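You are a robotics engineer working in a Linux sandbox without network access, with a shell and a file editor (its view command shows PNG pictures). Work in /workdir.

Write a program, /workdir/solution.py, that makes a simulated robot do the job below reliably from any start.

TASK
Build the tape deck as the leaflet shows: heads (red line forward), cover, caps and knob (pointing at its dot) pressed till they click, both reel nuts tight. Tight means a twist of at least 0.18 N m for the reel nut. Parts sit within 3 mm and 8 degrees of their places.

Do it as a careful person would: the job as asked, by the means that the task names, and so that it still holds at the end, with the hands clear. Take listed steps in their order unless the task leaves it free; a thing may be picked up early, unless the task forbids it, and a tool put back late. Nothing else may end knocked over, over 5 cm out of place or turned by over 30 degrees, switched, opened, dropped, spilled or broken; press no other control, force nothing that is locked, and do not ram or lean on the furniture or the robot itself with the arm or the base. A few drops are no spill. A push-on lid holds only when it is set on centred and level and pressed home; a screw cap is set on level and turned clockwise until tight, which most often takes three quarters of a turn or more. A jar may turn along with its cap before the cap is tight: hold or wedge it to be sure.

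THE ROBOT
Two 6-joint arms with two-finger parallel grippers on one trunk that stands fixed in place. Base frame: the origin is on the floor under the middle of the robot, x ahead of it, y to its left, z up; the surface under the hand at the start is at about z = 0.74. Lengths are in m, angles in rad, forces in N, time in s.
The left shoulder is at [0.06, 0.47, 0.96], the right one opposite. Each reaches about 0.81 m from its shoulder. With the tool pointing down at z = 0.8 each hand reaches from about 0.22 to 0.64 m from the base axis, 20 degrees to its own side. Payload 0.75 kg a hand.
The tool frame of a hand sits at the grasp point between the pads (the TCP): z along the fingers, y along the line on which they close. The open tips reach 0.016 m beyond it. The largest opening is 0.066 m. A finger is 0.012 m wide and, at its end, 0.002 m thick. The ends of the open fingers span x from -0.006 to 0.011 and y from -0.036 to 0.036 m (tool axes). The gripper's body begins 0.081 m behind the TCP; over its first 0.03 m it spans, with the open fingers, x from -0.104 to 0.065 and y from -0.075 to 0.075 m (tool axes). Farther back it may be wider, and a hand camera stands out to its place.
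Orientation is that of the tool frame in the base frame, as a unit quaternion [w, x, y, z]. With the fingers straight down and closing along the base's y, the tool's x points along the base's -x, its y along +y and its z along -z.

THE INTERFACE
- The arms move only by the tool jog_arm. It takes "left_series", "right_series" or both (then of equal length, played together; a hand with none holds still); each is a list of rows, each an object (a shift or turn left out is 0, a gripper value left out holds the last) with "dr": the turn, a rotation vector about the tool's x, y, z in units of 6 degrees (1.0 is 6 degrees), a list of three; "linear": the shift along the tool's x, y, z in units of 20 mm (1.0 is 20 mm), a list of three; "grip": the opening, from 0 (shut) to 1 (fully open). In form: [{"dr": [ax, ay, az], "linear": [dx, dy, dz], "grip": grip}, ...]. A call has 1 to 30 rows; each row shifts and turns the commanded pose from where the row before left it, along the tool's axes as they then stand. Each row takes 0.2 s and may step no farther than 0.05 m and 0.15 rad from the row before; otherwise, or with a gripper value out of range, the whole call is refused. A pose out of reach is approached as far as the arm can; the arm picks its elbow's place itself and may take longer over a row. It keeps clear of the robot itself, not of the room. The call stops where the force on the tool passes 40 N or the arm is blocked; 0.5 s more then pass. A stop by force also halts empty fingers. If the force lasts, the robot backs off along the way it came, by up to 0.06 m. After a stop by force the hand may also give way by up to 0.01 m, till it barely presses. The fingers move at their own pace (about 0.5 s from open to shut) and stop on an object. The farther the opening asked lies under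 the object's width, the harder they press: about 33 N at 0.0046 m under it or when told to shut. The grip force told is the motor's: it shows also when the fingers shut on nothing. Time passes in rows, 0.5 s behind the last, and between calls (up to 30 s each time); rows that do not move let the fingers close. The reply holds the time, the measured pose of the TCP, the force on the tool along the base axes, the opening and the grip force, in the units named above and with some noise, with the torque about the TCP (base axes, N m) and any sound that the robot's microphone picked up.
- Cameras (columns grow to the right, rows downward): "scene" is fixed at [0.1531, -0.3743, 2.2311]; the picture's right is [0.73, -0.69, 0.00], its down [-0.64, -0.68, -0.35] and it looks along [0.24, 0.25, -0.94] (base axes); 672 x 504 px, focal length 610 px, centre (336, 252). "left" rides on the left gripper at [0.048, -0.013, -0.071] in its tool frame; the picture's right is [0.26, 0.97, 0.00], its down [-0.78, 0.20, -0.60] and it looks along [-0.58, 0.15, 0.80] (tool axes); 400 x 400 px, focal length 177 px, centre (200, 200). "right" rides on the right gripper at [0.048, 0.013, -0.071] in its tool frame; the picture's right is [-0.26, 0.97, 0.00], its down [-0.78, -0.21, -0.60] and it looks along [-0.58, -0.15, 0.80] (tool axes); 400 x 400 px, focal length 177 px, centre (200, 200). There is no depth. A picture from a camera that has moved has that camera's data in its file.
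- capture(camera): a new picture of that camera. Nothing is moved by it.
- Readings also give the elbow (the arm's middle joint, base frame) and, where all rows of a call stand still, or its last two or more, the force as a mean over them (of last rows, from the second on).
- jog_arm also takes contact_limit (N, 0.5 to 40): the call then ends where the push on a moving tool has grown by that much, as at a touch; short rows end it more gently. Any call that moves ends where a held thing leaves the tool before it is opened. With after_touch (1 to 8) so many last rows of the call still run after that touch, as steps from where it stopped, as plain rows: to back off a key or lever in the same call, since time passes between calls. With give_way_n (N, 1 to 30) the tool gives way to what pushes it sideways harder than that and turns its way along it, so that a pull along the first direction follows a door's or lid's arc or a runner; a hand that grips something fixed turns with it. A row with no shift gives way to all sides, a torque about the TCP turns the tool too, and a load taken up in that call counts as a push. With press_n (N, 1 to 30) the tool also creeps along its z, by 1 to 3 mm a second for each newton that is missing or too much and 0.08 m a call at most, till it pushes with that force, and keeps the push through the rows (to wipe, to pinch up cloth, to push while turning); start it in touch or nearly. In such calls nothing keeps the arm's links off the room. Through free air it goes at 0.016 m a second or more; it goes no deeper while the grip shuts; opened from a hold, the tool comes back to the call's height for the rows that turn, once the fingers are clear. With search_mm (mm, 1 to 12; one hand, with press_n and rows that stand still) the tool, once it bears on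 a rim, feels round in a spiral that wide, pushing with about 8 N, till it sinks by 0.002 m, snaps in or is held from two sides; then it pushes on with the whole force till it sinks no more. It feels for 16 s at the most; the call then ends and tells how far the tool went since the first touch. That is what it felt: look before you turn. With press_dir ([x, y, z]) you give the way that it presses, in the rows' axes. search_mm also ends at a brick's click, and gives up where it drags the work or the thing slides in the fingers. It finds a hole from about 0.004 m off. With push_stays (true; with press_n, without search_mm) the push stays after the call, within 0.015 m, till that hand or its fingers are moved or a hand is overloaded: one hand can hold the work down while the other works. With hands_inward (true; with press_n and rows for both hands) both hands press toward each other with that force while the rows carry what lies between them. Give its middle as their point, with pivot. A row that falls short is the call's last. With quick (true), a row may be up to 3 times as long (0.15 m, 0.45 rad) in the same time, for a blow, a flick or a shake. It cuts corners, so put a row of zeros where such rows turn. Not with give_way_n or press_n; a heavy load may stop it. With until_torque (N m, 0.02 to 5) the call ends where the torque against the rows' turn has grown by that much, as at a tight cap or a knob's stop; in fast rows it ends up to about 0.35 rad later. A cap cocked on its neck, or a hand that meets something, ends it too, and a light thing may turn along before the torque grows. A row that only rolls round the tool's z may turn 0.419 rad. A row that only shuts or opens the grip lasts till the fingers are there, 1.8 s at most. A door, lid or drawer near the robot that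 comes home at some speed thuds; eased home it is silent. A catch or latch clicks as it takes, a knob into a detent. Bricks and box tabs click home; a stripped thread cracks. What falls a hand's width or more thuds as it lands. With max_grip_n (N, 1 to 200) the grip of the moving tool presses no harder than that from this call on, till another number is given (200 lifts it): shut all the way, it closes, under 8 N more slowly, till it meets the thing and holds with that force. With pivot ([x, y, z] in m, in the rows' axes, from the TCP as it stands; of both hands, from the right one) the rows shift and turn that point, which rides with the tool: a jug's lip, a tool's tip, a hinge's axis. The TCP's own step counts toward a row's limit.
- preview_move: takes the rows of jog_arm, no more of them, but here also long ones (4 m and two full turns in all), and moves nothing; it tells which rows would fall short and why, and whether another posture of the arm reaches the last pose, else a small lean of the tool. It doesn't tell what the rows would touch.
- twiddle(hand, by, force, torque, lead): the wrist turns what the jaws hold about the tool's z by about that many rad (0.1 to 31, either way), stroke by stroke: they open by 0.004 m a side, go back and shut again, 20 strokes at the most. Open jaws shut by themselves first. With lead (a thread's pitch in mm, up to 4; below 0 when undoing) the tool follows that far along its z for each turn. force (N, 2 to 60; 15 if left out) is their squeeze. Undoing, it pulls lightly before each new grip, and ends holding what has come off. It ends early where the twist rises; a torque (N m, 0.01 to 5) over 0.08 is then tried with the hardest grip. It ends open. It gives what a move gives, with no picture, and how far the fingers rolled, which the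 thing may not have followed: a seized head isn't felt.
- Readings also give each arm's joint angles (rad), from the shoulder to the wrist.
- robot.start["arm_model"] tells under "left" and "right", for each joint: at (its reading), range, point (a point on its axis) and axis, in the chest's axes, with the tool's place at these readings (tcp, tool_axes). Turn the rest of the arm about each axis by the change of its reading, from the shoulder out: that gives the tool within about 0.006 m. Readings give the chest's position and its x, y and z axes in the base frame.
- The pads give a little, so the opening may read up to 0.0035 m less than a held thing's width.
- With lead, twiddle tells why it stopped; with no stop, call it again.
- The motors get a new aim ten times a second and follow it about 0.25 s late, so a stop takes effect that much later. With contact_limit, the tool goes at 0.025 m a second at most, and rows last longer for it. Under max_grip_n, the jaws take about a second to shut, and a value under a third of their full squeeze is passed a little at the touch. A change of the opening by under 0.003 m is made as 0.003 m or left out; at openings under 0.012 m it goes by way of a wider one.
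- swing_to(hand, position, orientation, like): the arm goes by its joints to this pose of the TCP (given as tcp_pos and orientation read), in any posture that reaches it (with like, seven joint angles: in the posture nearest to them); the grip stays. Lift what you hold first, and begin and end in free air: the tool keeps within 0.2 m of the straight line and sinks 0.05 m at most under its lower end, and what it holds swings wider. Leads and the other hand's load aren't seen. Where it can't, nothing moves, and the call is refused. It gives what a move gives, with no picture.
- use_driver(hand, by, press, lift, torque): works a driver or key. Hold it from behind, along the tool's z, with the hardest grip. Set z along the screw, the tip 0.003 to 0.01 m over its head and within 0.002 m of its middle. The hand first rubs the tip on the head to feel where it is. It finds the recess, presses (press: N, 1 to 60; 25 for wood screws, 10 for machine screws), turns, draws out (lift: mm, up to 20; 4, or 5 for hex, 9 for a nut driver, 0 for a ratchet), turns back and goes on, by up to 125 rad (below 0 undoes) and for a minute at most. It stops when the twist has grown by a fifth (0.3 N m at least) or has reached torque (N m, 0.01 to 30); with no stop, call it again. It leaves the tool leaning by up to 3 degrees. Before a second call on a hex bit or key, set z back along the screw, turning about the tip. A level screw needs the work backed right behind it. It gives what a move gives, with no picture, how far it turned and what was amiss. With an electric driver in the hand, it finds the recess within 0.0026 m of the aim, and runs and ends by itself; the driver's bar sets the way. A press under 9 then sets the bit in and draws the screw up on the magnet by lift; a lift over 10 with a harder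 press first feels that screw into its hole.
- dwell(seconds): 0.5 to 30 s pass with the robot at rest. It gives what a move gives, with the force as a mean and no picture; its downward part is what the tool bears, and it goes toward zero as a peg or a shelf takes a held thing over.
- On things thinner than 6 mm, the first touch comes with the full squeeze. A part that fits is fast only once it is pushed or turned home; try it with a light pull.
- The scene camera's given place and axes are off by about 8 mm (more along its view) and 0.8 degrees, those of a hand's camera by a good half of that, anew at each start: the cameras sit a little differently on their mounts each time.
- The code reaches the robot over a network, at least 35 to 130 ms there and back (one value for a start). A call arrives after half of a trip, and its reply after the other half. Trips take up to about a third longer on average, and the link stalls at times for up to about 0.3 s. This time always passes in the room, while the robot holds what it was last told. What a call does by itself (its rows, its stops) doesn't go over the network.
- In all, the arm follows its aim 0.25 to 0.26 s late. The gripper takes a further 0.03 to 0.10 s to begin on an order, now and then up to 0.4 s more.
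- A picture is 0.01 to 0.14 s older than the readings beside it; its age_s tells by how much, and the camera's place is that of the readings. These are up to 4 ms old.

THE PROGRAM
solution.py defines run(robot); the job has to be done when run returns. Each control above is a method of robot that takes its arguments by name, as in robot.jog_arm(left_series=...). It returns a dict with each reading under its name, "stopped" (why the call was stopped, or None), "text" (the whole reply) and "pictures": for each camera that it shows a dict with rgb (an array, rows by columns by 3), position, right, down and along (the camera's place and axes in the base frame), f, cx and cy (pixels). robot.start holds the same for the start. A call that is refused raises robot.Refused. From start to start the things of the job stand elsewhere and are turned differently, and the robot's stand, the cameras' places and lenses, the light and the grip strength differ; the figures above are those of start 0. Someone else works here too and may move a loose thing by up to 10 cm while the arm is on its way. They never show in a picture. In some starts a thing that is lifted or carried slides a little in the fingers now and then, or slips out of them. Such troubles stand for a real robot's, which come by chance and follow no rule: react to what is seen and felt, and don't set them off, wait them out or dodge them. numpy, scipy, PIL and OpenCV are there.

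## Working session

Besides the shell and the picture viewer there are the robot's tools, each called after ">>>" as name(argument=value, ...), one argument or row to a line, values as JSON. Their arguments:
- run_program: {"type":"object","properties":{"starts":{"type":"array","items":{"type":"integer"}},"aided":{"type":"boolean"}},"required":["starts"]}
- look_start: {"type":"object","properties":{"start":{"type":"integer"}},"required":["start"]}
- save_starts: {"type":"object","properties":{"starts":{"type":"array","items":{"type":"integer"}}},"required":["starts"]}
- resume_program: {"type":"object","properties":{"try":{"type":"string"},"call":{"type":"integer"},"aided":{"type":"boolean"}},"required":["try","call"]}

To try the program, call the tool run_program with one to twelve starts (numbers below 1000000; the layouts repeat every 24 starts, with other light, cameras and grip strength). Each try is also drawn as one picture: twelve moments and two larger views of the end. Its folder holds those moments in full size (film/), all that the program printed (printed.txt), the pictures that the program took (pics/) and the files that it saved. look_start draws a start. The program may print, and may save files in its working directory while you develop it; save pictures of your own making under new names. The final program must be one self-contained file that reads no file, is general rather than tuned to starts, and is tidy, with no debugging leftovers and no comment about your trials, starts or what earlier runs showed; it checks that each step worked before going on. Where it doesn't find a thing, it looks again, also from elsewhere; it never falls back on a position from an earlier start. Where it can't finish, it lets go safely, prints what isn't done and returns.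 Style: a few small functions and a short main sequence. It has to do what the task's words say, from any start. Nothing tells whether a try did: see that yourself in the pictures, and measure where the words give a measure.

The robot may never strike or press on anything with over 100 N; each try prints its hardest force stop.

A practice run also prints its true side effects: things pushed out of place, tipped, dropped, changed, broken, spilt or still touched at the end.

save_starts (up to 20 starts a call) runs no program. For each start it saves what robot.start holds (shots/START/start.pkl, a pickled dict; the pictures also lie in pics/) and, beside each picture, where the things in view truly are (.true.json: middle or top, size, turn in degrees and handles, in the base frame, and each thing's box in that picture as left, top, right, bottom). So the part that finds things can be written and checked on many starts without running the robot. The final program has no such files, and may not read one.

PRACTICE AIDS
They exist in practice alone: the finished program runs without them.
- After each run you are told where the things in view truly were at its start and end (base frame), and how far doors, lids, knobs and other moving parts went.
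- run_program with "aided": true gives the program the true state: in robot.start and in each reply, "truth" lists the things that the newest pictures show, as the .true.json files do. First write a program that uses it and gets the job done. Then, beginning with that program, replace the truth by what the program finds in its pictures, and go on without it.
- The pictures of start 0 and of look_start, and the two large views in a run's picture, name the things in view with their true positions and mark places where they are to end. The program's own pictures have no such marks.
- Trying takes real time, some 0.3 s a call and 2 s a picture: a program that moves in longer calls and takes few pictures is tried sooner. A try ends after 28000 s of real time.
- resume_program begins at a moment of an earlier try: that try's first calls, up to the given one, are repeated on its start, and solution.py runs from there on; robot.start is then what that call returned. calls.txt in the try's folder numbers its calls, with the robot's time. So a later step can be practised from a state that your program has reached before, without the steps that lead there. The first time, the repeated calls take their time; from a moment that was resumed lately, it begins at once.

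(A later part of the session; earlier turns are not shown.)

```bash
cd /workdir && cat src/h_plan.py
```

```text
# ---------------------------------------------------------------- choosing grasps

HOVER = 55 * MM
SPACE = np.array([5, 2.5]) * MM     # room left beside a part by the open fingers: as a rule, and at the least
REGRASP = 2.5
AT_TIP = shift(-TIP_MIDDLE, 0, -TIP)


class Grasps:
    """Tool poses in a part's frame, each with the width that it spans and its cost; at a rim they come from the side."""

    def __init__(self, frames, widths, costs=0., at_rim=False):
        self.frames, self.widths, self.costs, self.at_rim = frames, np.broadcast_to(widths, len(frames)), costs, at_rim


def flank_grasps(kind):
    """Fingers on two flanks, pitched about the line on which they close, and reaching more or less far down."""
    shape = SHAPES[kind]
    sides = {'knob': turn(EZ, np.arange(0, 360, 15) * DEG), 'cover': shift(z=14 * MM) @ YAWS[[9, 27]]}.get(kind, YAWS[:1])
    if kind.endswith('head'):
        sides = np.r_[YAWS[::9], shift(z=-4 * MM) @ turn(EX, [np.pi / 2, -np.pi / 2])]
    side, pitch, depth = grid(range(len(sides)), np.arange(-180, 180, 7.5 if shape.is_round else 10) * DEG, [-.3, .1, .4, .7])
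    frames = sides[side] @ turn(EY, np.pi + pitch) @ shift(z=depth * min(shape.size[2] / 2, .01)) @ AT_TIP
    widths = shape.size[0] if shape.is_round else np.ptp(frames[:, :3, 1] @ shape.hull.T, axis=1)
    return Grasps(frames, widths, .7 - depth + 3 * (abs(frames[:, 2, 1]) > .5) * (1.7 - depth))


def hub_grasps(kind):
    """The fingertips in two of a reel's windows, as deep as the tape lets them, on either side of its hub."""
    depth = 2 * MM if kind == 'full reel' else 5 * MM
    spin, pitch = grid([0, np.pi], np.arange(-50, 51, 5) * DEG)
    corner = shift(x=5 * MM * np.clip(pitch / (25 * DEG), -1, 1))
    return Grasps(shift(1.2 * depth + MM, 0, 6 * MM - depth) @ turn(EZ, spin) @ turn(EY, np.pi + pitch) @ corner @ AT_TIP, 42 * MM)


def rim_grasps():
    """A reel's rim between the fingers, best at a spoke; they slope down towards the hub to keep the hand off the table."""
    spin, slope, side = grid(np.arange(-60, 60, 5) * DEG, np.radians([25, 29, 33, 38]), [np.pi / 2, -np.pi / 2])
    width = 12 * MM * (1 + np.sin(slope)) / np.cos(slope)
    frames = (turn(EZ, np.pi + spin) @ shift(-63.5 * MM, 0, -6 * MM) @ turn(EY, np.pi / 2 + slope)
              @ shift(-width / 2, 0, 12 * MM) @ turn(EZ, side) @ AT_TIP)
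    return Grasps(frames, width, 3 * slope + ramp(abs(spin), 5 * DEG, 20 * DEG), True)


def rim_holds():
    """How the reel lies between the fingers once it is lifted, its far side drooping a little."""
    frames = shift(-42 * MM, 0, 2 * MM) @ turn(EY, 93 * DEG) @ turn(EZ, [np.pi / 2, -np.pi / 2]) @ AT_TIP
    return Grasps(frames, 12 * MM, at_rim=True)


def fingertip_pushes():
    """The shut fingers with their lowest corner just over a point."""
    pitch, roll = grid(np.arange(-45, 46, 7.5) * DEG, np.radians([-30, -15, 0, 15, 30]))
    frames = shift(z=3 * MM) @ turn(EX, roll) @ turn(EY, np.pi + pitch) @ shift(x=4 * MM * np.sign(pitch)) @ AT_TIP
    return Grasps(frames, 0., 3 * abs(roll))


def spun(pose):
    """The turn about a round part's axis that brings its y level."""
    return turn(EZ, np.arctan2(pose[2, 1], pose[2, 0]))


def alike(kind, pose):
    """All poses in which the part looks and works the same."""
    if not SHAPES[kind].is_round or kind == 'knob':
        return pose[None]
    if kind in REELS:
        return pose @ YAWS[::12]
    poses = pose @ spun(pose) @ YAWS
    return poses if kind in ONE_WAY_UP or pose[2, 2] > .9 else np.r_[poses, poses @ turn(EX, np.pi)]


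class Reaches:
    """How the arm can get at a part in each of some poses with each of some grasps."""

    def __init__(self, arm, poses, grasps, room, slantwise=False, load=None):
        """The hand comes and goes from above or, if it may, slantwise along its fingers; load is the part's hull."""
        self.arm, self.grasps, self.poses, self.room = arm, grasps, poses, room
        size = len(poses), len(grasps.frames)
        self.cost, self.q = np.full(size, np.inf), np.zeros(size + (6,), np.float32)
        self.way, self.space = np.zeros(size + (3,), np.float32), np.zeros(size)
        steep = (poses[:, 2, :3] @ grasps.frames[:, :3, 2].T < -.42) & (abs(poses[:, 2, :3] @ grasps.frames[:, :3, 1].T) < .55)
        wrists = grasps.frames[:, :3, 3] - HAND * grasps.frames[:, :3, 2]
        near = np.array([norm(place(pose, wrists) - arm.cal[:3], axis=1) < norm(ELBOW) + FOREARM + .01 for pose in poses])
        options = np.argwhere(near & (steep | grasps.at_rim))
        for batch in np.array_split(options, len(options) // 1000 + 1):
            for slanted_way in [True] if grasps.at_rim else [False, True][:1 + slantwise]:
                self.consider(*batch.T, slanted_way, load)

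    def posture(self, tools, ways):
        """The better wrist posture for each tool pose and the way to it, with its cost."""
        q = self.arm.solve(tools)
        cost = strain(q)
        for way in [ways, EZ][:1 + self.grasps.at_rim]:
            over = self.arm.solve(frame(p=HOVER * way) @ tools)
            cost = np.maximum(cost, strain(over)) + np.where(abs(q - over).max(-1) < .7, 0, np.inf)
        return q[np.arange(len(q)), cost.argmin(1)], cost.min(1)

    def leeway(self, tools, ways, width, loads):
        """The space that the fingers have beside the part on their way; zero where something is in that way."""
        room, i, space = self.room, np.arange(len(tools)), np.zeros(len(tools))
        for height in (0, .01, .02, .035, HOVER):
            lift = frame(p=height * ways[i])
            free = room.fingers(lift @ tools[i], OPEN if height == HOVER else width + 2 * SPACE[1])
            if height in (0, HOVER):
                free = np.minimum(free, room.clearance(lift @ tools[i], width))
            if loads is not None and height:
                free = np.minimum(free, room.above(place(lift, loads[i]), 0).min(-1))
            i = i[free > MM]
        roomy = np.min([room.fingers(frame(p=h * ways[i]) @ tools[i], width + 2 * SPACE[0], 2) for h in (0, .015)], 0) > MM
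        space[i] = np.where(roomy, *SPACE)
        return space

    def consider(self, p, g, slantwise, load):
        tools = self.poses[p] @ self.grasps.frames[g]
        ways = -tools[:, :3, 2] if slantwise else np.broadcast_to(EZ, (len(p), 3))
        q, cost = self.posture(tools, ways)
        if not self.grasps.at_rim:
            gaze = angle_between(-tools[:, 2, :3], self.arm.mount()[:3, 2])
            cost += 2.4 * (1 + tools[:, 2, 2]) + 4 * abs(tools[:, 2, 1]) + .3 * gaze ** 2 + slantwise
        space = np.zeros(len(p))
        for width in np.unique(self.grasps.widths.round(4)):
            i = np.nonzero((cost < self.cost[p, g]) & (abs(self.grasps.widths[g] - width) < 1e-4))[0]
            space[i] = self.leeway(tools[i], ways[i], width, None if load is None else place(self.poses[p[i]], load))
        cost += np.select([space == SPACE[0], space > 0], [0, 1.2], np.inf)
        cost[space > 0] += ramp(self.room.body(tools[space > 0], 6), .012, 0)
        i = cost < self.cost[p, g]
        self.cost[p[i], g[i]], self.q[p[i], g[i]], self.way[p[i], g[i]], self.space[p[i], g[i]] = cost[i], q[i], ways[i], space[i]

    def best(self, extra=0.):
        """The cheapest move, given what else each pose or grasp costs."""
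        total = self.cost + extra
        return Move(self, np.unravel_index(total.argmin(), total.shape), total.min())


class Move:
    """One way for an arm to get at a part; the empty hand comes and goes along way."""

    def __init__(self, reaches, index, cost):
        self.arm, self.cost, self.pose, self.q = reaches.arm, cost, reaches.poses[index[0]].copy(), np.float64(reaches.q[index])
        self.grasp, self.width = reaches.grasps.frames[index[1]], reaches.grasps.widths[index[1]]
        self.way, self.opening = reaches.way[index], self.width + 2 * reaches.space[index]
        self.at_rim = reaches.grasps.at_rim

    def tool(self, offset=np.zeros(3)):
        return frame(p=offset) @ self.pose @ self.grasp


def cheapest(moves):
    return min(moves, key=lambda move: move.cost)


def free_places(part, room, arms, yaws):
    """Spots to put a part down, near it or within both arms' reach, and at which of the yaws it has room there."""
    half = part.shape.size[:2] / 2 + 5 * MM
    x, y = grid(np.arange(TABLE_EDGE, .2, .01), np.arange(-.6, .61, .01))
    spots = np.c_[x, y, np.where(over_deck(np.c_[x, y]), 0, TABLE)]
    footprints = place(yaws, box_points(*np.c_[-half, half] / MM, (0, 0), 10))
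    level = np.array([(abs(room.above(spots[:, None] + F, 2)) < MM).all(1) & (x + F[:, 0].min() > TABLE_EDGE + .012)
                      for F in footprints]).T
    crowding = sum(ramp(room.above(spots[:, None] + circle(half[0] + r, 20), 2), 0, -r - .005).mean(1) for r in (.005, .02, .04))
    left, right = (np.maximum(norm(spots[:, :2] - arm.cal[:2], axis=1), .5) for arm in arms)
    distances = [norm(spots[:, :2] - part.middle[:2], axis=1), np.maximum(left, right) + over_deck(spots),
                 np.maximum(left, right + .06), np.maximum(left + .06, right), np.maximum(left, right) + ~over_deck(spots)]
    chosen = np.unique([np.where(level.any(1), d + .25 * crowding - .03 * level.mean(1), np.inf).argmin() for d in distances])
    return spots[chosen], level[chosen]


def stop_ways(part):
    """The ways in which a part may be put down between two grasps, upright first."""
    ways = rests(part.kind)
    if part.kind.endswith('head'):
        return [ways[1], *ways[3:]]
    if part.pose[2, 2] > .9 or part.kind in REELS:
        return ways[:1]
    spin = inv(spun(part.pose)) if part.kind == 'knob' else np.eye(4)
    return ways[:1] + [lying(part.shape, turn(EY, angle) @ spin) for angle in (np.pi / 2, -np.pi / 2)]


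class Plan:
    """The cheapest ways to bring a part to its goal, putting it down between grasps where one grasp won't do."""

    def __init__(self, arms, part, step, room, whim=0.):
        """With whim, chance has a say among grasps that are nearly as good as the best."""
        self.arms, self.part, self.room, self.whim, self.stops = arms, part, room, whim, None
        self.grasps = hub_grasps(part.kind) if part.kind in REELS else flank_grasps(part.kind)
        self.goals = [shift(z=h) @ step.poses for h in step.releases]
        if part.kind == 'full reel' and part.on_stand():
            self.grasps, self.goals = rim_holds(), [shift(z=h * MM) @ step.poses for h in (11.5, 12.5, 13.5)]
        self.onward = {arm: self.to_goal(arm, self.grasps, self.goals[::2])[0] for arm in arms}

    def to_goal(self, arm, grasps, goals):
        """What it costs each grasp to end at the goal or just above it, and the best move of all."""
        options = [(Reaches(arm, poses, grasps, self.room), 250 * (poses[0, 2, 3] - goals[0][0, 2, 3])) for poses in goals]
        return np.min([r.cost.min(0) + extra for r, extra in options], 0), cheapest(r.best(extra) for r, extra in options)

    def add_stops(self):
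        """Works out, for places to put the part down, what it costs to go on from them."""
        ways, yaws = stop_ways(self.part), YAWS[::2]
        spots, level = free_places(self.part, self.room, self.arms, yaws)
        self.stops = np.concatenate([frame(p=spot) @ yaws @ way for spot in spots for way in ways])
        self.cramped = np.where(np.repeat(level, len(ways), 0), 0, np.inf).reshape(-1, 1)
        costs = {arm: Reaches(arm, self.stops, self.grasps, self.room).cost + self.cramped for arm in self.arms}
        for _ in range(3):
            self.after = REGRASP + np.min([(costs[a] + self.grasps.costs + self.onward[a]).min(1) for a in self.arms], 0)
            if len(self.goals[0]) > 1:
                upright = self.after.reshape(-1, len(yaws))[::len(ways)]
                upright[:] = upright.min(1, keepdims=True)
            for arm in self.arms:
                self.onward[arm] = np.minimum(self.onward[arm], (costs[arm] + self.after[:, None]).min(0))

    def first_move(self):
        part, grasps = self.part, rim_grasps() if self.grasps.at_rim else self.grasps
        loose = part.shape.hull if part.middle[2] < TRAY + 2 * MM else None
        reaches = [Reaches(arm, alike(part.kind, part.pose), grasps, self.room, loose is not None, loose) for arm in self.arms]
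        chance = self.whim * RANDOM.random(reaches[0].cost.shape) ** .1
        while True:
            move = cheapest(r.best(grasps.costs + chance + np.resize(self.onward[r.arm], len(grasps.frames))) for r in reaches)
            if self.stops is not None or grasps.at_rim or move.cost < 2 + REGRASP:
                break
            self.add_stops()
        return move

    def to_stop(self, arm, held):
        if self.stops is None:
            self.add_stops()
        after = np.minimum(self.after, 30)[:, None] + self.cramped
        return cheapest(Reaches(arm, shift(z=h) @ self.stops, held, self.room).best(after + 250 * h) for h in (0, 1.5 * MM, 3 * MM))

    def next_move(self, move, finish=True):
        """Where to take the part that is held as in that move, and whether that is its goal."""
        held = Grasps(move.grasp[None], move.width, at_rim=move.at_rim)
        final = best = self.to_goal(move.arm, held, self.goals)[1]
        if not held.at_rim and (final.cost > 2 + REGRASP or self.stops is not None or not finish):
            best = cheapest([self.to_stop(move.arm, held)] + [final] * finish)
        if np.isinf(best.cost):
            raise Trouble(f'no place for the {self.part.kind}')
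        return best, best is final


def touch_moves(arms, part, room, whim, leeway=0.):
    """The cheapest ways to set the shut fingertips on a part's top, within some leeway of its middle."""
    pushes, offsets, moves = fingertip_pushes(), np.r_[[[0, 0, 0]], circle(leeway, 6 * (leeway > 0))], []
    poses = np.concatenate(frame(p=np.r_[part.middle[:2], part.top()] + offsets)[:, None] @ YAWS)
    for arm in arms:
        reaches = Reaches(arm, poses, pushes, room, leeway > 0)
        cost = reaches.cost + pushes.costs + 2 * (np.arange(len(poses)) >= len(YAWS))[:, None]
        order = np.argsort(cost + whim * RANDOM.random(cost.shape), axis=None)[:min(150, np.isfinite(cost).sum())]
        moves += [Move(reaches, index, cost[index]) for index in zip(*np.unravel_index(order, cost.shape))]
    if not moves:
        raise Trouble('there is no way to get at it')
    return moves


def best_drag(plan):
    """A touch on a part and a free shift from there that makes the part easiest to grasp."""
    part, room, offsets = plan.part, plan.room, circle(1, 24)[:, None] * np.arange(1, 16)[:, None] * .01
    moves, middles = touch_moves(plan.arms, part, room, 8, .3 * part.shape.size[0]), part.middle + offsets
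    open_ground = ((room.above(offsets[:, :, None] + place(part.pose, .7 * part.shape.hull), 0) > 0).all(-1)
                   & (room.above(middles, 0) < .03) & (middles[..., 0] > TABLE_EDGE + .04))
    costs = []
    for move in moves:
        tools = frame(p=offsets) @ move.tool()
        free = open_ground & (room.clearance(tools, 0) > 2 * MM) & (abs(move.arm.solve(tools) - move.q).max(-1) < .8).any(-1)
        costs.append(np.where(np.logical_and.accumulate(free, 1), move.cost, np.inf)[:, 2::3])
    possible = np.isfinite(costs).any(0)
    ends, costs = offsets[:, 2::3][possible], np.array(costs)[:, possible]
    if not len(ends):
        raise Trouble('it is hemmed in')
    poses = np.concatenate(frame(p=ends)[:, None] @ alike(part.kind, part.pose)[::3])
    ease = sum(np.exp(-(Reaches(arm, poses, plan.grasps, room).cost + plan.onward[arm]) / 2) for arm in plan.arms)
    ease = ease.reshape(len(ends), -1).sum(1)
    if ease.any():
        worth = np.log(ease + 1e-30) - 15 * norm(ends, axis=1) - .5 * costs.min(0)
    else:
        worth = .5 * norm(ends, axis=1) - norm(part.middle + ends - moves[0].arm.cal[:3], axis=1)
    return moves[costs[:, worth.argmax()].argmin()], ends[worth.argmax()]


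def screw_stroke(arms, pose, room):
    """The longest clockwise sweep round a nut, as the move that begins it and the joint angles along it."""
    grasps, options = flank_grasps('reel nut'), []
    poses = pose @ YAWS[::-1]
    for arm in arms:
        reaches = Reaches(arm, poses, grasps, room)
        for first, g in np.argwhere(np.isfinite(reaches.cost)):
            turns = (first + np.arange(13)) % len(poses)
            q, cost = reaches.q[turns, g], reaches.cost[turns, g]
            steps = np.argmin(np.r_[np.isfinite(cost[1:]) & (abs(np.diff(q, axis=0)).max(1) < .45), False])
            if steps:
                options.append((cost[:steps + 1].mean() + grasps.costs[g] + 20 / steps, reaches, (first, g), steps))
    if not options:
        raise Trouble('no way to turn the nut')
    cost, reaches, index, steps = min(options, key=lambda option: option[0])
    return Move(reaches, index, cost), steps * 10 * DEG
```

```bash
cd /workdir && cat src/j_job.py
```

```text
# ---------------------------------------------------------------- keeping track of the parts

SURVEY = [(.15, .1, .33), (-.19, .06, .28), (-.14, .28, .27), (-.12, .48, .27), (.02, .38, .27), (.16, .46, .27), (.14, .26, .27)]


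def slanted(azimuth, slope=.8):
    return np.array([slope * np.cos(azimuth), slope * np.sin(azimuth), -1])


class Bench:
    """The two arms and all that is known about the things before them."""

    def __init__(self, robot):
        self.arms, self.parts = (Arm(robot, 'left'), Arm(robot, 'right')), []

    def room(self, without=None, more=()):
        return room_of([p for p in self.parts if p is not without], more)

    def other(self, arm):
        return self.arms[arm is self.arms[0]]

    def use(self, arm, room):
        """Opens this arm's hand and gets the other arm out of its way."""
        self.other(arm).park(room)
        arm.grip(OPEN)

    def nearest_arm(self, spot):
        return min(self.arms, key=lambda arm: norm(arm.cal[:3] - spot))

    def look(self, views, room, arm=None):
        """Pictures for those of the views (target, distance, direction) that an arm can get."""
        pictures = []
        for target, distance, direction in views:
            looker = arm or self.nearest_arm(target)
            self.use(looker, room)
            try:
                looker.travel(looker.aim_camera(target, distance, room, direction), room)
                pictures.append(looker.snap())
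            except Trouble as trouble:
                print(f'One view is left out: {trouble}.')
        if not pictures:
            raise Trouble('no view of that place')
        return pictures

    def survey(self):
        """Calibrates both arms at the deck and finds the things around it."""
        (left, right), room = self.arms, Room(DECK + UNSEEN)
        of_deck, of_table = [], []
        for arm in (right, left):
            self.use(arm, room)
            of_deck += learn_arm(arm, room)
            if arm is right:
                left.guess_deck(right.shoulder - right.cal[:3])
            of_table += self.look([(np.array([x, -y * arm.side, TABLE]), far, -EZ) for x, y, far in SURVEY], room, arm)
        self.parts.append(find_leaflet(of_deck + of_table))
        take_stock(of_table, self.parts)
        for kind in missing(self.parts, LARGE):
            self.seek(kind)

    def follow_deck(self):
        """Moves the frame along with the deck, should that have been shifted."""
        picture, = self.look([(np.zeros(3), .36, -EZ)], self.room())
        arm, before = picture.arm, picture.arm.cal
        for jump in (np.zeros(3), spot_deck(picture)):
            arm.cal = before - np.r_[jump, np.zeros(15)]
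            doubt = np.diag(np.r_[.03, .03, 1e-6, 1e-6, 1e-6, .1, [1e-6] * 12] ** 2)
            fit = calibrate(arm, [picture], (arm.cal, doubt), (20, 16, 12, 8, 5, 3, 3))
            change, arm.cal = twist(arm.cal[:6]) @ inv(twist(before[:6])), before
            say('deck', '%.2f' % fit, untwist(change) * 1e3)
            if fit > .6:
                break
        if fit > .6 and abs(place(change, PLATE_CORNERS) - PLATE_CORNERS).max() > 1.5 * MM:
            for arm in self.arms:
                arm.cal = np.r_[untwist(change @ twist(arm.cal[:6])), arm.cal[6:]]
            for part in (p for p in self.parts if not over_deck(p.middle)):
                part.pose = change @ part.pose

    def close_views(self, spot, size, sides):
        """Views of a spot from so many sides, as seen from the nearest arm; None is from above."""
        arm = self.nearest_arm(spot)
        outward = np.arctan2(*(spot - arm.cal[:3])[1::-1])
        return [(spot, .14 + .3 * size, -EZ if side is None else slanted(outward + side * arm.side)) for side in sides]

    def inspect(self, suspect):
        """Looks at a part from close by, puts the records right, and returns what truly lies there, if anything."""
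        sides = (.9, -.9, 2.6, None) if suspect.kind.endswith(('head', 'cover')) else (.9, -.9, None)
        pictures = self.look(self.close_views(suspect.middle, suspect.shape.scale, sides), self.room())
        self.parts = [p for p in self.parts if p is not suspect]
        part = identify(suspect.kind, pictures, suspect.middle, self.parts)
        say('inspected', suspect.kind, suspect.middle * 1e3, '->', part.kind, part.middle * 1e3, 'up', part.pose[2, :3], 'score %.2f' % part.score)
        note(inspected=part.kind, pose=part.pose, score=part.score, views=[p.n for p in pictures])
        if part.score < SURE or any(p.fitted and p.kind == part.kind and p.overlaps(part) for p in self.parts):
            return None
        part.checked = True
        self.keep(part)
        return part

    def keep(self, part):
        for new in [part, part.stand()] if part.on_stand() else [part]:
            self.parts = [p for p in self.parts if p.fitted or not p.overlaps(new)] + [new]

    def search_views(self, near):
        """Ever wider sets of views for seeking a part."""
        if near is not None:
            yield [(near, .24, direction) for direction in (slanted(1.2, .5), slanted(-1.2, .5), -EZ)]
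        yield [(np.r_[reel.middle[:2], TABLE] - .045 * slanted(a, 1) * [1, 1, 0], .2, slanted(a, 1.2))
               for reel in self.parts if reel.on_stand() for a in (-1.8, -.6, .6, 1.8)] or [(np.zeros(3), .25, -EZ)]
        for azimuth in (.8, -.8, 2.4):
            yield [(np.array([x, side * y, TABLE]), .85 * far, slanted(side * azimuth, .5))
                   for side in (1, -1) for x, y, far in SURVEY + [(0, .05, .3), (.05, .6, .3)]]

    def seek(self, kind, near=None):
        """Looks again from other places and sides till no part of that kind is missing."""
        mirages = []
        for effort, views in enumerate(self.search_views(near)):
            if not missing(self.parts, [kind]):
                return
            known = [p for p in self.parts if effort < 3 or p.checked or p.kind not in SMALL]
            suspects = Overview(self.look(views, self.room()), known, True).sightings(kind, all_ways(kind))
            say('seek', kind, len(views), *['%s %.2f' % (np.int32(s.middle * 1e3), s.score) for s in suspects[:6]])
            for suspect in [s for s in suspects if not any(s.overlaps(m) for m in mirages)][:4]:
                if missing(self.parts, [kind]) and not self.inspect(suspect):
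                    mirages.append(suspect)

    def find(self, kind, near):
        """A loose part of that kind, the one nearest to a point, as it lies now; None if none is to be found."""
        for _ in range(4):
            loose = [p for p in self.parts if p.kind == kind and not p.fitted]
            suspect = min(loose, key=lambda p: norm(p.middle - near), default=None)
            part = suspect and self.inspect(suspect)
            if part and part.kind == kind:
                return part
            self.seek(kind, suspect and suspect.middle)
        return None

    def examine(self, part, step):
        """Whether the part is at a step's place; if so, its record tells how it sits there."""
        shape, spot = part.shape, step.goal[:3, 3]
        if norm(part.middle[:2] - spot[:2]) > .03:
            return False
        pictures = self.look(self.close_views(spot, shape.scale, (.9, -.9)), self.room())
        starts = shift(z=np.linspace(-8 * MM * (step.kind == 'reel nut'), step.slide, 12)) @ step.goal
        if step.kind in REELS:
            starts = np.concatenate(starts[:, None] @ YAWS[:12])
        yaw = .15 if len(alike(step.kind, step.goal)) < len(YAWS) else 0
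        pose, score = search(shape, pictures, starts, [MM, MM, 2 * MM, 0, 0, yaw])
        say('examined', step.kind, untwist(inv(step.goal) @ pose) * np.repeat([1e3, 1 / DEG], 3), 'score %.2f' % score)
        note(examined=step.kind, pose=pose, score=score, views=[p.n for p in pictures])
        there = score > LIKELY / 2 and norm(pose[:2, 3] - spot[:2]) < 4 * MM
        if there:
            part.pose = pose
        return there

    def clicked(self):
        return any(arm.clicked for arm in self.arms)


# ---------------------------------------------------------------- handling one part

def approach(move, hull):
    """Brings the open fingers from hovering to either side of the part."""
    arm = move.arm
    arm.grip(move.opening)
    tip = place(move.tool(), [TIP_MIDDLE, 0, TIP])
    clear = move.tool(move.way * (((place(move.pose, hull) - tip) @ move.way).max() + 3 * MM))
    arm.line(clear)
    arm.settle(clear)
    for _ in range(3):
        arm.line(move.tool(), step=.005)
        if (arm.tool() - move.tool())[:3, 3] @ move.way < 1.5 * MM:
            break
    say('at grasp, miss in tool', untwist(inv(move.tool()) @ arm.tool()) * 1e3)


def withdraw(move):
    move.arm.grip(move.opening)
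    move.arm.line(frame(p=HOVER * move.way) @ move.arm.tool())


def gauge(part, move, trust=False):
    """Corrects the grasp by a picture of the part in the fingers; returns whether the part sat otherwise."""
    picture, expected = move.arm.snap().from_hand(), inv(move.grasp)
    spread = [3 * MM, .3 * MM, 3 * MM, 0, .15, 0]
    seen, score = search(part.shape, [picture], expected[None], spread, 1000,
                         cost=lambda poses: surprise(poses, expected, np.array(spread[:3]) / 2, .08))
    slid = norm(seen[:3, 3] - expected[:3, 3]) > 3.5 * MM or angle_between(seen[:3, 2], expected[:3, 2]) > 7 * DEG
    say('gauge %.2f' % score, 'was %.2f' % agreement(part.shape, expected[None], picture, 2)[0], 'shift', (seen - expected)[:3, 3] * 1e3, 'turn', untwist(seen @ inv(expected))[3:] / DEG, 'SLID' * int(slid), 'w %.1f' % (move.arm.width * 1e3))
    note(gauge=part.kind, inside=expected, seen=seen, score=score)
    if slid or trust:
        move.grasp = inv(seen)
    move.arm.load = place(inv(move.grasp), part.shape.hull)
    return slid


def pick(bench, part, move):
    """Grasps and lifts the part; the move's grasp then tells how it is held."""
    arm, room = move.arm, bench.room()
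    bench.use(arm, room)
    arm.travel(arm.nearest(move.tool(HOVER * move.way), move.q), room)
    spin = 0 if len(alike(part.kind, part.pose)) == len(YAWS) and abs(part.pose[2, 2]) > .99 else .03
    pose, score = search(part.shape, [arm.snap()], move.pose[None], [2 * MM, 2 * MM, 0, 0, 0, spin])
    say('hover', part.kind, 'score %.2f' % score, 'moved', (pose - move.pose)[:3, 3] * 1e3)
    if score < LIKELY:
        raise Trouble('it is no longer where it was')
    part.pose = move.pose = pose
    approach(move, part.shape.hull)
    if part.kind == 'full reel' and not move.at_rim:
        arm.press(4, 4)
    arm.grip(0)
    say('gripped', '%.1f of %.1f' % (arm.width * 1e3, move.width * 1e3), 'miss in tool', untwist(inv(move.tool()) @ arm.tool()) * 1e3)
    inside, width = inv(move.grasp), move.width
    inside[[0, 2], 3] = place(inv(arm.tool()), part.middle)[[0, 2]]
    if move.at_rim:
        holds = rim_holds()
        inside, width = inv(holds.frames[np.argmax(holds.frames[:, 2, 1] * move.grasp[2, 1])]), holds.widths[0]
    if not width - 5.5 * MM < arm.width < move.width + 4 * MM:
        withdraw(move)
        raise Trouble('the fingers did not close on it properly')
    move.grasp, move.width = inv(inside), width
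    arm.opening, arm.load = width, place(inside, part.shape.hull)


def height_over(move):
    """How far the held part is above the move's place."""
    return (move.arm.tool() @ inv(move.grasp) - move.pose)[2, 3]


def line_up(part, move, height):
    """Holds the part steady at that height over the move's place."""
    move.arm.line(move.tool(height * EZ))
    ok = move.arm.settle(move.tool(height * EZ), point=place(inv(move.tool()), move.pose[:3, 3] - EZ * part.shape.size[2] / 2))
    say('lined up', ok, (move.arm.tool() @ inv(move.grasp) - move.pose)[:3, 3] * 1e3)


def set_down(part, move):
    line_up(part, move, 4 * MM)
    move.arm.line(move.tool(-1.5 * MM * EZ), step=.005)
    say('set down', (move.arm.tool() @ inv(move.grasp) - move.pose)[:3, 3] * 1e3)
    part.pose = move.pose
    withdraw(move)


def insert(part, move, step):
    """Feels the part into its place, pushes it home and lets go."""
    arm, release = move.arm, move.pose[2, 3] - step.goal[2, 3]
    move.pose[2, 3] = step.goal[2, 3]
    for reach in (4, 7, 10):
        line_up(part, move, step.slide + 5 * MM)
        arm.press(step.force, search_mm=reach)
        say('searched', arm.clicked, (arm.tool() @ inv(move.grasp) - move.pose)[:3, 3] * 1e3, arm.reply['stopped'] and 'sank')
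        if not arm.clicked and height_over(move) < step.slide - 3 * MM and (step.clicks or height_over(move) > release + 2 * MM):
            arm.press(step.force, 12)
            say('pressed', arm.clicked, (arm.tool() @ inv(move.grasp) - move.pose)[:3, 3] * 1e3)
        if arm.clicked or height_over(move) < max(step.slide - 4 * MM, 4.5 * MM):
            part.pose = step.goal
            return withdraw(move)
        arm.rise(.02)
        gauge(part, move, trust=True)
    raise Trouble('it does not go in')


def watch(bench, reel, move):
    """Where the other arm sees the lower mouth of the held reel's bore."""
    holder, watcher = move.arm, bench.other(move.arm)
    expected, room = holder.tool() @ inv(move.grasp), bench.room(reel, holder.outlines())
    outward, pictures = np.arctan2(*(expected[:3, 3] - watcher.cal[:3])[1::-1]), []
    watcher.grip(OPEN)
    for side in (1, -1):
        watcher.travel(watcher.aim_camera(expected[:3, 3], .2, room, slanted(outward + side, .5)), room)
        pictures.append(watcher.snap())
    pose, score = search(reel.shape, pictures, expected @ YAWS[:12], [4 * MM, 4 * MM, 4 * MM, .1, .1, .1], 3000, 14)
    say('watched %.2f' % score, 'off expected', (pose - expected)[:3, 3] * 1e3, 'off goal', (pose - move.pose)[:3, 3] * 1e3, 'up', pose[:3, 2])
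    note(watched=reel.kind, pose=pose, score=score, views=[p.n for p in pictures])
    if score < LIKELY:
        raise Trouble('it is not to be seen in the fingers')
    return place(pose, -6 * MM * EZ)


def slip_on(bench, reel, move, step):
    """Lowers the reel on to its spindle while the other arm watches, for it gives way too easily to be felt in."""
    arm, release = move.arm, move.pose[2, 3] - step.goal[2, 3]
    move.pose[2, 3], move.opening = step.goal[2, 3], move.width + 2 * SPACE[1]
    for attempt in range(6):
        line_up(reel, move, step.slide + 9 * MM)
        inside = inv(move.grasp)
        inside[:3, 3] = place(inv(arm.tool()), watch(bench, reel, move)) + 6 * MM * inside[:3, 2]
        move.grasp = inv(inside)
        line_up(reel, move, step.slide + 3 * MM)
        arm.line(move.tool((step.slide - 3 * MM) * EZ), step=2 * MM)
        swirl = np.r_[circle(1 + .5 * attempt, 8), circle(2 + .5 * attempt, 8), [[0, 0, 0], [0, 0, -4]]] * MM
        arm.follow([arm.nearest(move.tool(offset + (step.slide - 3 * MM) * EZ)) for offset in swirl])
        mouth = watch(bench, reel, move) + 6 * MM * EZ - step.goal[:3, 3]
        if norm(mouth[:2]) < 2.5 * MM and mouth[2] < step.slide - 2.5 * MM:
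            bench.other(arm).park(bench.room(reel, arm.outlines()))
            arm.line(move.tool(release * EZ), step=3 * MM)
            reel.pose = step.goal
            return withdraw(move)
    raise Trouble('it does not go on')


def deliver(bench, part, plan, move, step, finish=True):
    """Carries the held part to its goal or to a stop on the way."""
    arm = move.arm
    for _ in range(3):
        move, final = plan.next_move(move, finish)
        say('next', final, move.pose[:3, 3] * 1e3, 'up', move.pose[2, :3], 'tool z', move.tool()[:3, 2], 'cost %.1f' % move.cost)
        arm.travel(arm.nearest(move.tool(HOVER * EZ), move.q), plan.room)
        if move.at_rim or not gauge(part, move):
            break
    if move.at_rim:
        slip_on(bench, part, move, step)
    elif final:
        insert(part, move, step)
    else:
        set_down(part, move)


def let_go(arm, room):
    """Lowers what the hand still holds till it is borne and leaves it there; backs a low hand out of harm's way."""
    with suppress(Trouble):
        if arm.load is not None:
            arm.rise(-max(room.clearance(arm.tool(), arm.opening, arm.load), 0), contact_limit=10)
    with suppress(Trouble):
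        arm.grip(max(arm.opening, arm.width + 2 * SPACE[1]))
    for retreat in (arm.tool() @ shift(z=-HOVER), shift(z=HOVER) @ arm.tool()):
        with suppress(Trouble):
            if room.clearance(arm.tool(), arm.opening) < .015:
                arm.line(retreat)


def touch(bench, move, force, rows):
    """Sets the shut fingertips down as the move has them, and presses."""
    arm, room, clear = move.arm, bench.room(), move.tool(3 * MM * move.way)
    bench.use(arm, room)
    arm.travel(arm.nearest(move.tool(HOVER * move.way), move.q), room)
    arm.grip(0)
    arm.line(clear)
    arm.settle(clear)
    arm.press(force, rows)


def drag(bench, part, plan):
    """Draws a part that cannot be grasped into the open, with the shut fingertips on its top."""
    move, offset = best_drag(plan)
    say('drag', move.arm.name, 'tool z', move.tool()[:3, 2], 'x', move.tool()[:3, 0], 'at', (move.pose[:3, 3] - part.middle) * 1e3, 'by', offset * 1e3, 'cost %.1f' % move.cost)
    touch(bench, move, 3, 5)
    move.arm.line(frame(p=offset) @ move.arm.tool(), step=.005, press_n=3, press_dir=(-move.tool()[2, :3]).tolist())
    move.arm.line(frame(p=HOVER * move.way) @ move.arm.tool())
    part.pose = frame(p=offset) @ part.pose


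def carry(bench, part, step, whim):
    """Takes the part one grasp further towards its goal."""
    plan = Plan(bench.arms, part, step, bench.room(part), whim)
    move = plan.first_move()
    arm = move.arm
    arm.clicked = bench.other(arm).clicked = False
    if np.isinf(move.cost):
        return drag(bench, part, plan)
    say('move', arm.name, 'tool z', move.tool()[:3, 2], 'x', move.tool()[:3, 0], 'way', move.way, 'cost %.1f' % move.cost)
    pick(bench, part, move)
    try:
        arm.line(frame(p=HOVER * (EZ if move.at_rim else move.way)) @ arm.tool())
        if not move.at_rim:
            gauge(part, move)
        deliver(bench, part, plan, move, step)
    except Trouble:
        if arm.load is not None and not move.at_rim:
            with suppress(Trouble):
                arm.rise(.02)
                deliver(bench, part, plan, move, step, finish=False)
        spot = place(arm.tool() @ inv(move.grasp), [0, 0, 0])
        part.pose = shift(*spot[:2], floors(part.kind, spot, [])[-1]) @ rests(part.kind)[0]
        raise


def push_home(bench, part, whim):
    """Presses on the part's top with the shut fingers."""
    moves = touch_moves(bench.arms, part, bench.room(part), 0)
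    move = min(moves, key=lambda move: move.cost + whim * RANDOM.random())
    touch(bench, move, 25, 14)
    say('pushed home', move.arm.clicked, untwist(inv(move.tool()) @ move.arm.tool()) * 1e3)
    move.arm.rise(HOVER)


def tighten(bench, nut):
    """Turns the nut clockwise, stroke by stroke; returns whether it has resisted twice running."""
    room = bench.room(nut)
    move, sweep = screw_stroke(bench.arms, shift(*nut.middle[:2], NUT_TIGHT + 6 * MM), room)
    arm, resisted = move.arm, 0
    move.opening += 6 * MM
    say('stroke', arm.name, 'sweep %.0f' % (sweep / DEG), 'tool z', move.tool()[:3, 2], 'cost %.1f' % move.cost)
    bench.use(arm, room)
    arm.travel(arm.nearest(move.tool(HOVER * EZ), move.q), bench.room())
    approach(move, nut.shape.hull)
    path = [move.q]
    for angle in np.arange(4 * DEG, sweep, 4 * DEG):
        path.append(arm.nearest(move.pose @ turn(EZ, -angle) @ move.grasp, path[-1]))
    for _ in range(int(45 / sweep)):
        arm.grip(0)
        if arm.width < nut.shape.size[0] - 6 * MM:
            break
        start = arm.tool()
        stopped = arm.follow(path[1:], until_torque=.3)['stopped']
        say('turned', untwist(arm.tool() @ inv(start))[3:] / DEG, 'tip', place(arm.tool(), [TIP_MIDDLE, 0, TIP]) * 1e3, 'w %.1f' % (arm.width * 1e3), arm.reply[arm.name + '_force'], arm.reply[arm.name + '_ft_torque'], stopped)
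        arm.grip(move.opening)
        resisted = resisted + 1 if stopped else 0
        if resisted == 2:
            break
        arm.follow(path[np.argmin(abs(np.array(path) - arm.q).sum(1)):0:-2] + path[:1])
        if norm(arm.tool()[:3, 3] - move.tool()[:3, 3]) > 2.5 * MM:
            arm.line(move.tool())
    withdraw(move)
    return resisted == 2


# ---------------------------------------------------------------- the job

def recover(bench, step, trouble):
    print(f'Trouble with the {step.kind}: {trouble}.')
    say('TROUBLE', trouble)
    for arm in bench.arms:
        let_go(arm, bench.room())
    with suppress(Trouble):
        bench.follow_deck()


def do_step(bench, step):
    """Brings a part to the step's place, in as many grasps as it takes, and makes it sit right down, click or hold tight."""
    part, setbacks, pushes, tight = None, 0, 0, step.kind != 'reel nut'
    for _ in range(20):
        try:
            if not (part and bench.examine(part, step)):
                part, pushes = bench.find(step.kind, part.middle if part else step.goal[:3, 3]), 0
                if not part:
                    raise Failure(f'no {step.kind} is to be found')
                carry(bench, part, step, setbacks)
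            elif (bench.clicked() if step.clicks else tight) and part.middle[2] < step.home + (2 + .5 * pushes) * MM:
                part.fitted = part.checked = True
                return
            elif pushes < 4:
                pushes += 1
                if step.kind == 'reel nut':
                    tight = tighten(bench, part)
                else:
                    push_home(bench, part, pushes - 1)
            elif step.kind == 'reel nut' or bench.clicked():
                break
            else:
                pushes = 0
                carry(bench, part, step, setbacks + 1)
        except Trouble as trouble:
            recover(bench, step, trouble)
            setbacks += 1
    raise Failure(f'the {step.kind} does not go home')


def run(robot):
    bench, steps = Bench(robot), list(STEPS)
    try:
        bench.survey()
        while steps:
            do_step(bench, steps[0])
            print(f'The {steps.pop(0).kind} is fitted.')
    except (Failure, Trouble, robot.Refused) as trouble:
        print(f'Stopped: {trouble}. Not fitted: {", ".join(step.kind for step in steps)}.')
    for arm in bench.arms:
        with suppress(Trouble, robot.Refused):
            let_go(arm, bench.room())
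            arm.park(bench.room())
```

```bash
cd /workdir && cat dev/hooks.py dev/cfg.py dev/exp8.py dev/v.py dev/st.sh dev/sum.py /tmp/t5.py /tmp/t6.py /tmp/t7.py
```

```text
# ==== development hooks
import pickle, time, sys, glob, os, traceback
np.set_printoptions(precision=2, suppress=True, linewidth=220)
_log = open('dev.txt', 'w'); _calls = open('jog.txt', 'w'); _meta = open('meta.pkl', 'wb'); _state = dict(n=0, clock=0, truth=None)
def say(*a): print('%4d %5.0f' % (_state['n'], _state['clock']), *a, file=_log, flush=True)
def note(**k): pickle.dump(dict(k, n=_state['n']), _meta); _meta.flush()
class Proxy:
    def __init__(self, robot): self.robot, self.start, self.Refused = robot, robot.start, robot.Refused
    def __getattr__(self, name):
        def call(**k):
            if _state['clock'] > _state.get('limit', 1e9): raise TimeoutError('dev time limit')
            r = getattr(self.robot, name)(**k); _state['n'] += 1; _state['clock'] = r.get('clock', _state['clock']); _state['truth'] = r.get('truth'); return r
        return call
_snap = Arm.snap
def _snap2(self):
    p = _snap(self); p.n = _state['n']
    note(pic=True, arm=self.name, q=p.q, width=p.width, f=p.focal, cal=self.cal, mount=self.nominal_mount, white=getattr(self, 'white', None), by=sys._getframe(1).f_code.co_name + '<' + sys._getframe(2).f_code.co_name, truth=_state['truth'])
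    return p
Arm.snap = _snap2
_jog = Arm.jog
def _jog2(self, rows, **o):
    r = _jog(self, rows, **o); o = {k: v for k, v in o.items() if k not in ('press_dir', 'pivot')}
    print(_state['n'], r['clock'], self.name[0], sys._getframe(1).f_code.co_name, len(rows), o or '', r['stopped'] or '', 'q', np.round(self.q * 1e3).astype(int), 'tip', place(self.tool(), [TIP_MIDDLE, 0, TIP]) * 1e3, 'w %.1f' % (self.width * 1e3), 'F', r[self.name + '_force'], 'T', r[self.name + '_ft_torque'], 'G', r[self.name + '_grip_force'],
          '|', ' / '.join(l for l in r['text'].split('\n') if not l.startswith(('left_', 'right_', 'chest', 'clock'))), file=_calls, flush=True)
    return r
Arm.jog = _jog2
def _signature(rgb): return cv2.resize(np.float32(rgb), (32, 24), interpolation=cv2.INTER_AREA)
def save(job, name):
    pickle.dump(dict(sig=_state.get('sig'), n=_state['n'], arms=[{k: v for k, v in a.__dict__.items() if k in ('cal', 'doubt', 'nominal_mount', 'white', 'lag', 'opening', 'load', 'q', 'width')} for a in job.arms],
                     parts=[{k: v for k, v in p.__dict__.items() if k != 'shape'} for p in job.parts]), open(name, 'wb'))
def load(job, D, moving=False):
    for a, d in zip(job.arms, D['arms']): a.__dict__.update({k: v for k, v in d.items() if moving or k in ('cal', 'doubt', 'nominal_mount', 'white')})
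    job.parts = []
    for d in D['parts']: p = Part(d['kind'], d['pose'], d['score']); p.__dict__.update(d); job.parts.append(p)
def begin(robot):
    """A job after its survey, from an earlier run of this start if there is one."""
    sig = _signature(robot.start['pictures']['scene']['rgb']); job = Bench(Proxy(robot))
    for f in sorted(glob.glob('/workdir/runs/*/inspected.pkl'))[::-1] * CACHE + sorted(glob.glob('/workdir/runs/*/stock.pkl'))[::-1] * CACHE:
        g = os.path.dirname(f) + '/pics/000_scene.png'
        if os.path.exists(g) and abs(_signature(cv2.imread(g)[..., ::-1]) - sig).mean() < .7:
            D = pickle.load(open(f, 'rb'))
            load(job, D); say('loaded', f); _state['start'] = int(f.split('start')[-1].split('/')[0])
            for a in job.arms: a.park(job.room())
            return job
    job.survey(); save(job, 'stock.pkl'); return job
_print = print
def print(*a, **k):
    if 'file' in k: _print(*a, **k)
    else: say('PRINT', *a)
RESUME, INSPECT, ONLY, CACHE, LIMIT, GO_ON = None, False, None, False, 450, True
def inspect_all(bench):
    say('missing', missing(bench.parts))
    for kind in missing(bench.parts):
        bench.seek(kind)
    for p in sorted([p for p in bench.parts if p.kind not in FIXTURES and not p.checked], key=lambda p: p.middle[1]):
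        if p in bench.parts:
            try:
                q = bench.inspect(p)
                if not q or q.kind != p.kind: say('LOST', p.kind); bench.seek(p.kind, p.middle)
            except Trouble as e: say('TROUBLE', e)
    say('missing', missing(bench.parts))
    save(bench, 'inspected.pkl')
def run(robot):
    try:
        first = 0
        if RESUME:
            folder = glob.glob('/workdir/runs/' + RESUME[0])[0]
            fake = Proxy(robot); fake.start = pickle.load(open('/workdir/shots/%d/start.pkl' % (int(folder.split('start')[-1]) % 24), 'rb'))
            bench = Bench(fake); D = pickle.load(open(folder + '/after%d.pkl' % RESUME[1], 'rb')); load(bench, D, True); _state['n'] = D['n']; first = RESUME[1] + 1
        else:
            bench = begin(robot)
            if INSPECT: _state['limit'] = 1500; inspect_all(bench)
        only = ONLY.get(_state.get('start')) if isinstance(ONLY, dict) else ONLY
        for i, step in list(enumerate(STEPS))[first:]:
            if only and i not in only: continue
            say('=====', i, step.kind); _state['limit'] = _state['clock'] + (LIMIT + 400 if i > 17 else LIMIT)
            try:
                do_step(bench, step)
            except (Failure, TimeoutError) as e:
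                say('FAILED', e); _print('FAILED', i, e); _state['limit'] = _state['clock'] + 60
                for arm in bench.arms: let_go(arm, bench.room())
                if not GO_ON: break
            save(bench, 'after%d.pkl' % i)
        _state['limit'] = _state['clock'] + 60
        for arm in bench.arms: arm.park(bench.room())
        say('END')
    except Exception as e:
        say(traceback.format_exc()); _print('CRASH', repr(e))
"""v.py run start n[,n..] ...: the pictures behind the notes at these calls, with the fitted shape."""
exec(open('/workdir/dev/o.py').read())
ims=[]; run=int(sys.argv[1]); size=int(os.environ.get('S',170)); cols=int(os.environ.get('C',8))
for a in sys.argv[2:]:
    s,ns=a.split(':'); R=Run(run,int(s))
    for n in map(int,ns.split(',')):
        for m in [m for m in R.meta if m['n']==n and not m.get('pic')]:
            kind=[m[k] for k in('inspected','examined','watched','gauge') if k in m][0]; sh=SHAPES[kind]
            for v in m.get('views',[n]):
                p=R.pic(v); M=m.get('pose',m.get('seen'))
                if 'gauge' in m: p.from_hand()
                ims.append(show(sh,M,p,'%s %d %s %.2f'%(s,v,kind[:6],m['score']),size) if not os.environ.get('RAW') else overlay(p,text='%s %d %s'%(s,v,kind[:6]),centre=M[:3,3],rad=sh.size.max()*.6+float(os.environ['RAW']),size=size,gamma=.8))
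montage(ims,cols)
#!/bin/sh
# st.sh run start step [grep -v pattern]
awk -v s="$3" '/=====/{on=($4==s)} on' /workdir/runs/0$1_start$2/dev.txt | grep -vE "${4:-identify|lined up|at grasp}" | sed -E 's/ +/ /g; s/\[ /[/g; s/ \]/]/g; s/np\.//g' | cut -c1-${5:-150}
import sys,glob,re
for d in sorted(glob.glob('/workdir/runs/%03d_start*'%int(sys.argv[1])),key=lambda d:int(d.split('start')[-1])):
    if sys.argv[2:] and d.split('start')[-1] not in sys.argv[2:]: continue
    steps=[]; 
    for l in open(d+'/dev.txt'):
        m=re.match(r'\s*(\d+)\s+(\d+) (.*)',l)
        if not m: print(l.rstrip()[:200]); continue
        t,x=int(m[2]),m[3]
        if x.startswith('====='): steps.append([x.split()[1],t,[],t]); continue
        if not steps: steps.append(['S',0,[],0])
        e=steps[-1][2]; steps[-1][3]=t
        if x.startswith('TROUBLE'): e.append('!'+x[8:38])
        elif x.startswith('FAILED'): e.append('FAILED')
        elif x.startswith('drag'): e.append('drag')
        elif x.startswith('seek'): e.append('seek')
        elif x.startswith('move'): e.append('m')
        elif x.startswith('pushed'): e.append('push')
        elif x.startswith('stroke'): e.append('t')
        elif 'SLID' in x: e.append('slid')
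        elif 'view is left' in x: e.append('noview')
    print(d.split('start')[-1],'|'.join(' %s:%ds %s '%(s[0],s[3]-s[1],' '.join(s[2])) for s in steps if s[2] not in(['m'],['m','m'],['m','t']) or s[3]-s[1]>(420 if s[0] in('18','19') else 190)))
exec(open('/workdir/dev/o.py').read())
class A: pass
def mk(d):
    p=Picture.__new__(Picture); p.__dict__.update(d); p.rgb=np.float32(p.rgb); p.free=np.float32(p.free); p.arm=A(); p.arm.white=d['white']; p.layers={}; p.up=EZ; return p
HD=pickle.load(open('/tmp/heads.pkl','rb'))
if __name__=='__main__':
  o={}
  for run,s,n,k,M,ps in HD:
    ps=[mk(p) for p in ps]; sh=SHAPES[k]
    sc=[search(sh,ps,(M@turn(EZ,a))[None],[.5*MM,.5*MM,.5*MM,0,0,.02],200,6)[1] for a in (0,np.pi)]
    o.setdefault(k,[]).append('%d:%d%s %.2f'%(s,n,'U' if M[2,2]>.9 else 'L' if abs(M[2,1])>.9 else 'x',sc[0]-sc[1]))
  for k,v in o.items(): print(k,', '.join(v))
exec(open('/tmp/t5.py').read().split("if __name__")[0])
def face(p,M,c,u,v,n,size=48):
    a=np.linspace(-14,14,size); P=(np.array(c)+a[None,:,None]*u+a[:,None,None]*v)*MM
    cos=unit(place(inv(M),p.camera[:3,3])-np.array(c)*MM)@n
    im=sample(p.rgb,p.project(place(M,P.reshape(-1,3)))).reshape(size,size,3)
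    return np.uint8(255*(im/255)**.7) if cos>.15 else np.zeros((size,size,3),np.uint8)
want=[(88,200),(88,233),(86,139),(86,156),(86,188),(84,149),(73,198),(79,172),(48,145),(50,48),(88,91),(48,72),(93,72),(53,49),(86,385),(88,484),(84,336),(48,251)]
ims=[]
for s,n in want:
    run,s,n,k,M,ps=[h for h in HD if h[1:3]==(s,n)][0]; ps=[mk(p) for p in ps][:4]
    row=np.hstack([face(p,M,*f) for f in (((0,0,10),EX,EY,EZ),((-11,0,0),EZ,EY,-EX),((11,0,0),EZ,EY,EX)) for p in (ps+ps)[:4]]+[np.full((48,20,3),255,np.uint8)])
    row=np.ascontiguousarray(row); cv2.putText(row,'%d:%d'%(s,n),(2,10),0,.35,(255,255,0)); row[:,[192,384]]=255; ims.append(row)
montage(ims,2)
exec(open('/tmp/t5.py').read().split("if __name__")[0])
def face(p,M,c,u,v,n):
    a=np.linspace(-68,68,72); b=np.linspace(22,-22,30); P=(np.array(c)+a[None,:,None]*u+b[:,None,None]*v)*MM
    cos=unit(place(inv(M),p.camera[:3,3])-np.array(c)*MM)@n
    im=sample(p.rgb,p.project(place(M,P.reshape(-1,3)))).reshape(30,72,3)
    return np.uint8(255*(im/255)**.6) if cos>.15 else np.zeros((30,72,3),np.uint8)
ims=[]
for run,s,n,k,M,ps in HD:
    if k!='cover': continue
    ps=[mk(p) for p in ps][:4]
    row=np.hstack([np.zeros((30,50,3),np.uint8)]+[face(p,M,*f) for f in (((-24,0,0),EY,EZ,-EX),((24,0,0),EY,EZ,EX)) for p in (ps+ps)[:3]]+[np.full((30,10,3),255,np.uint8)])
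    row=np.ascontiguousarray(row); cv2.putText(row,'%d:%d'%(s,n),(2,14),0,.35,(255,255,0)); row[:,[50+216]]=255; ims.append(row)
montage(ims,2)
```

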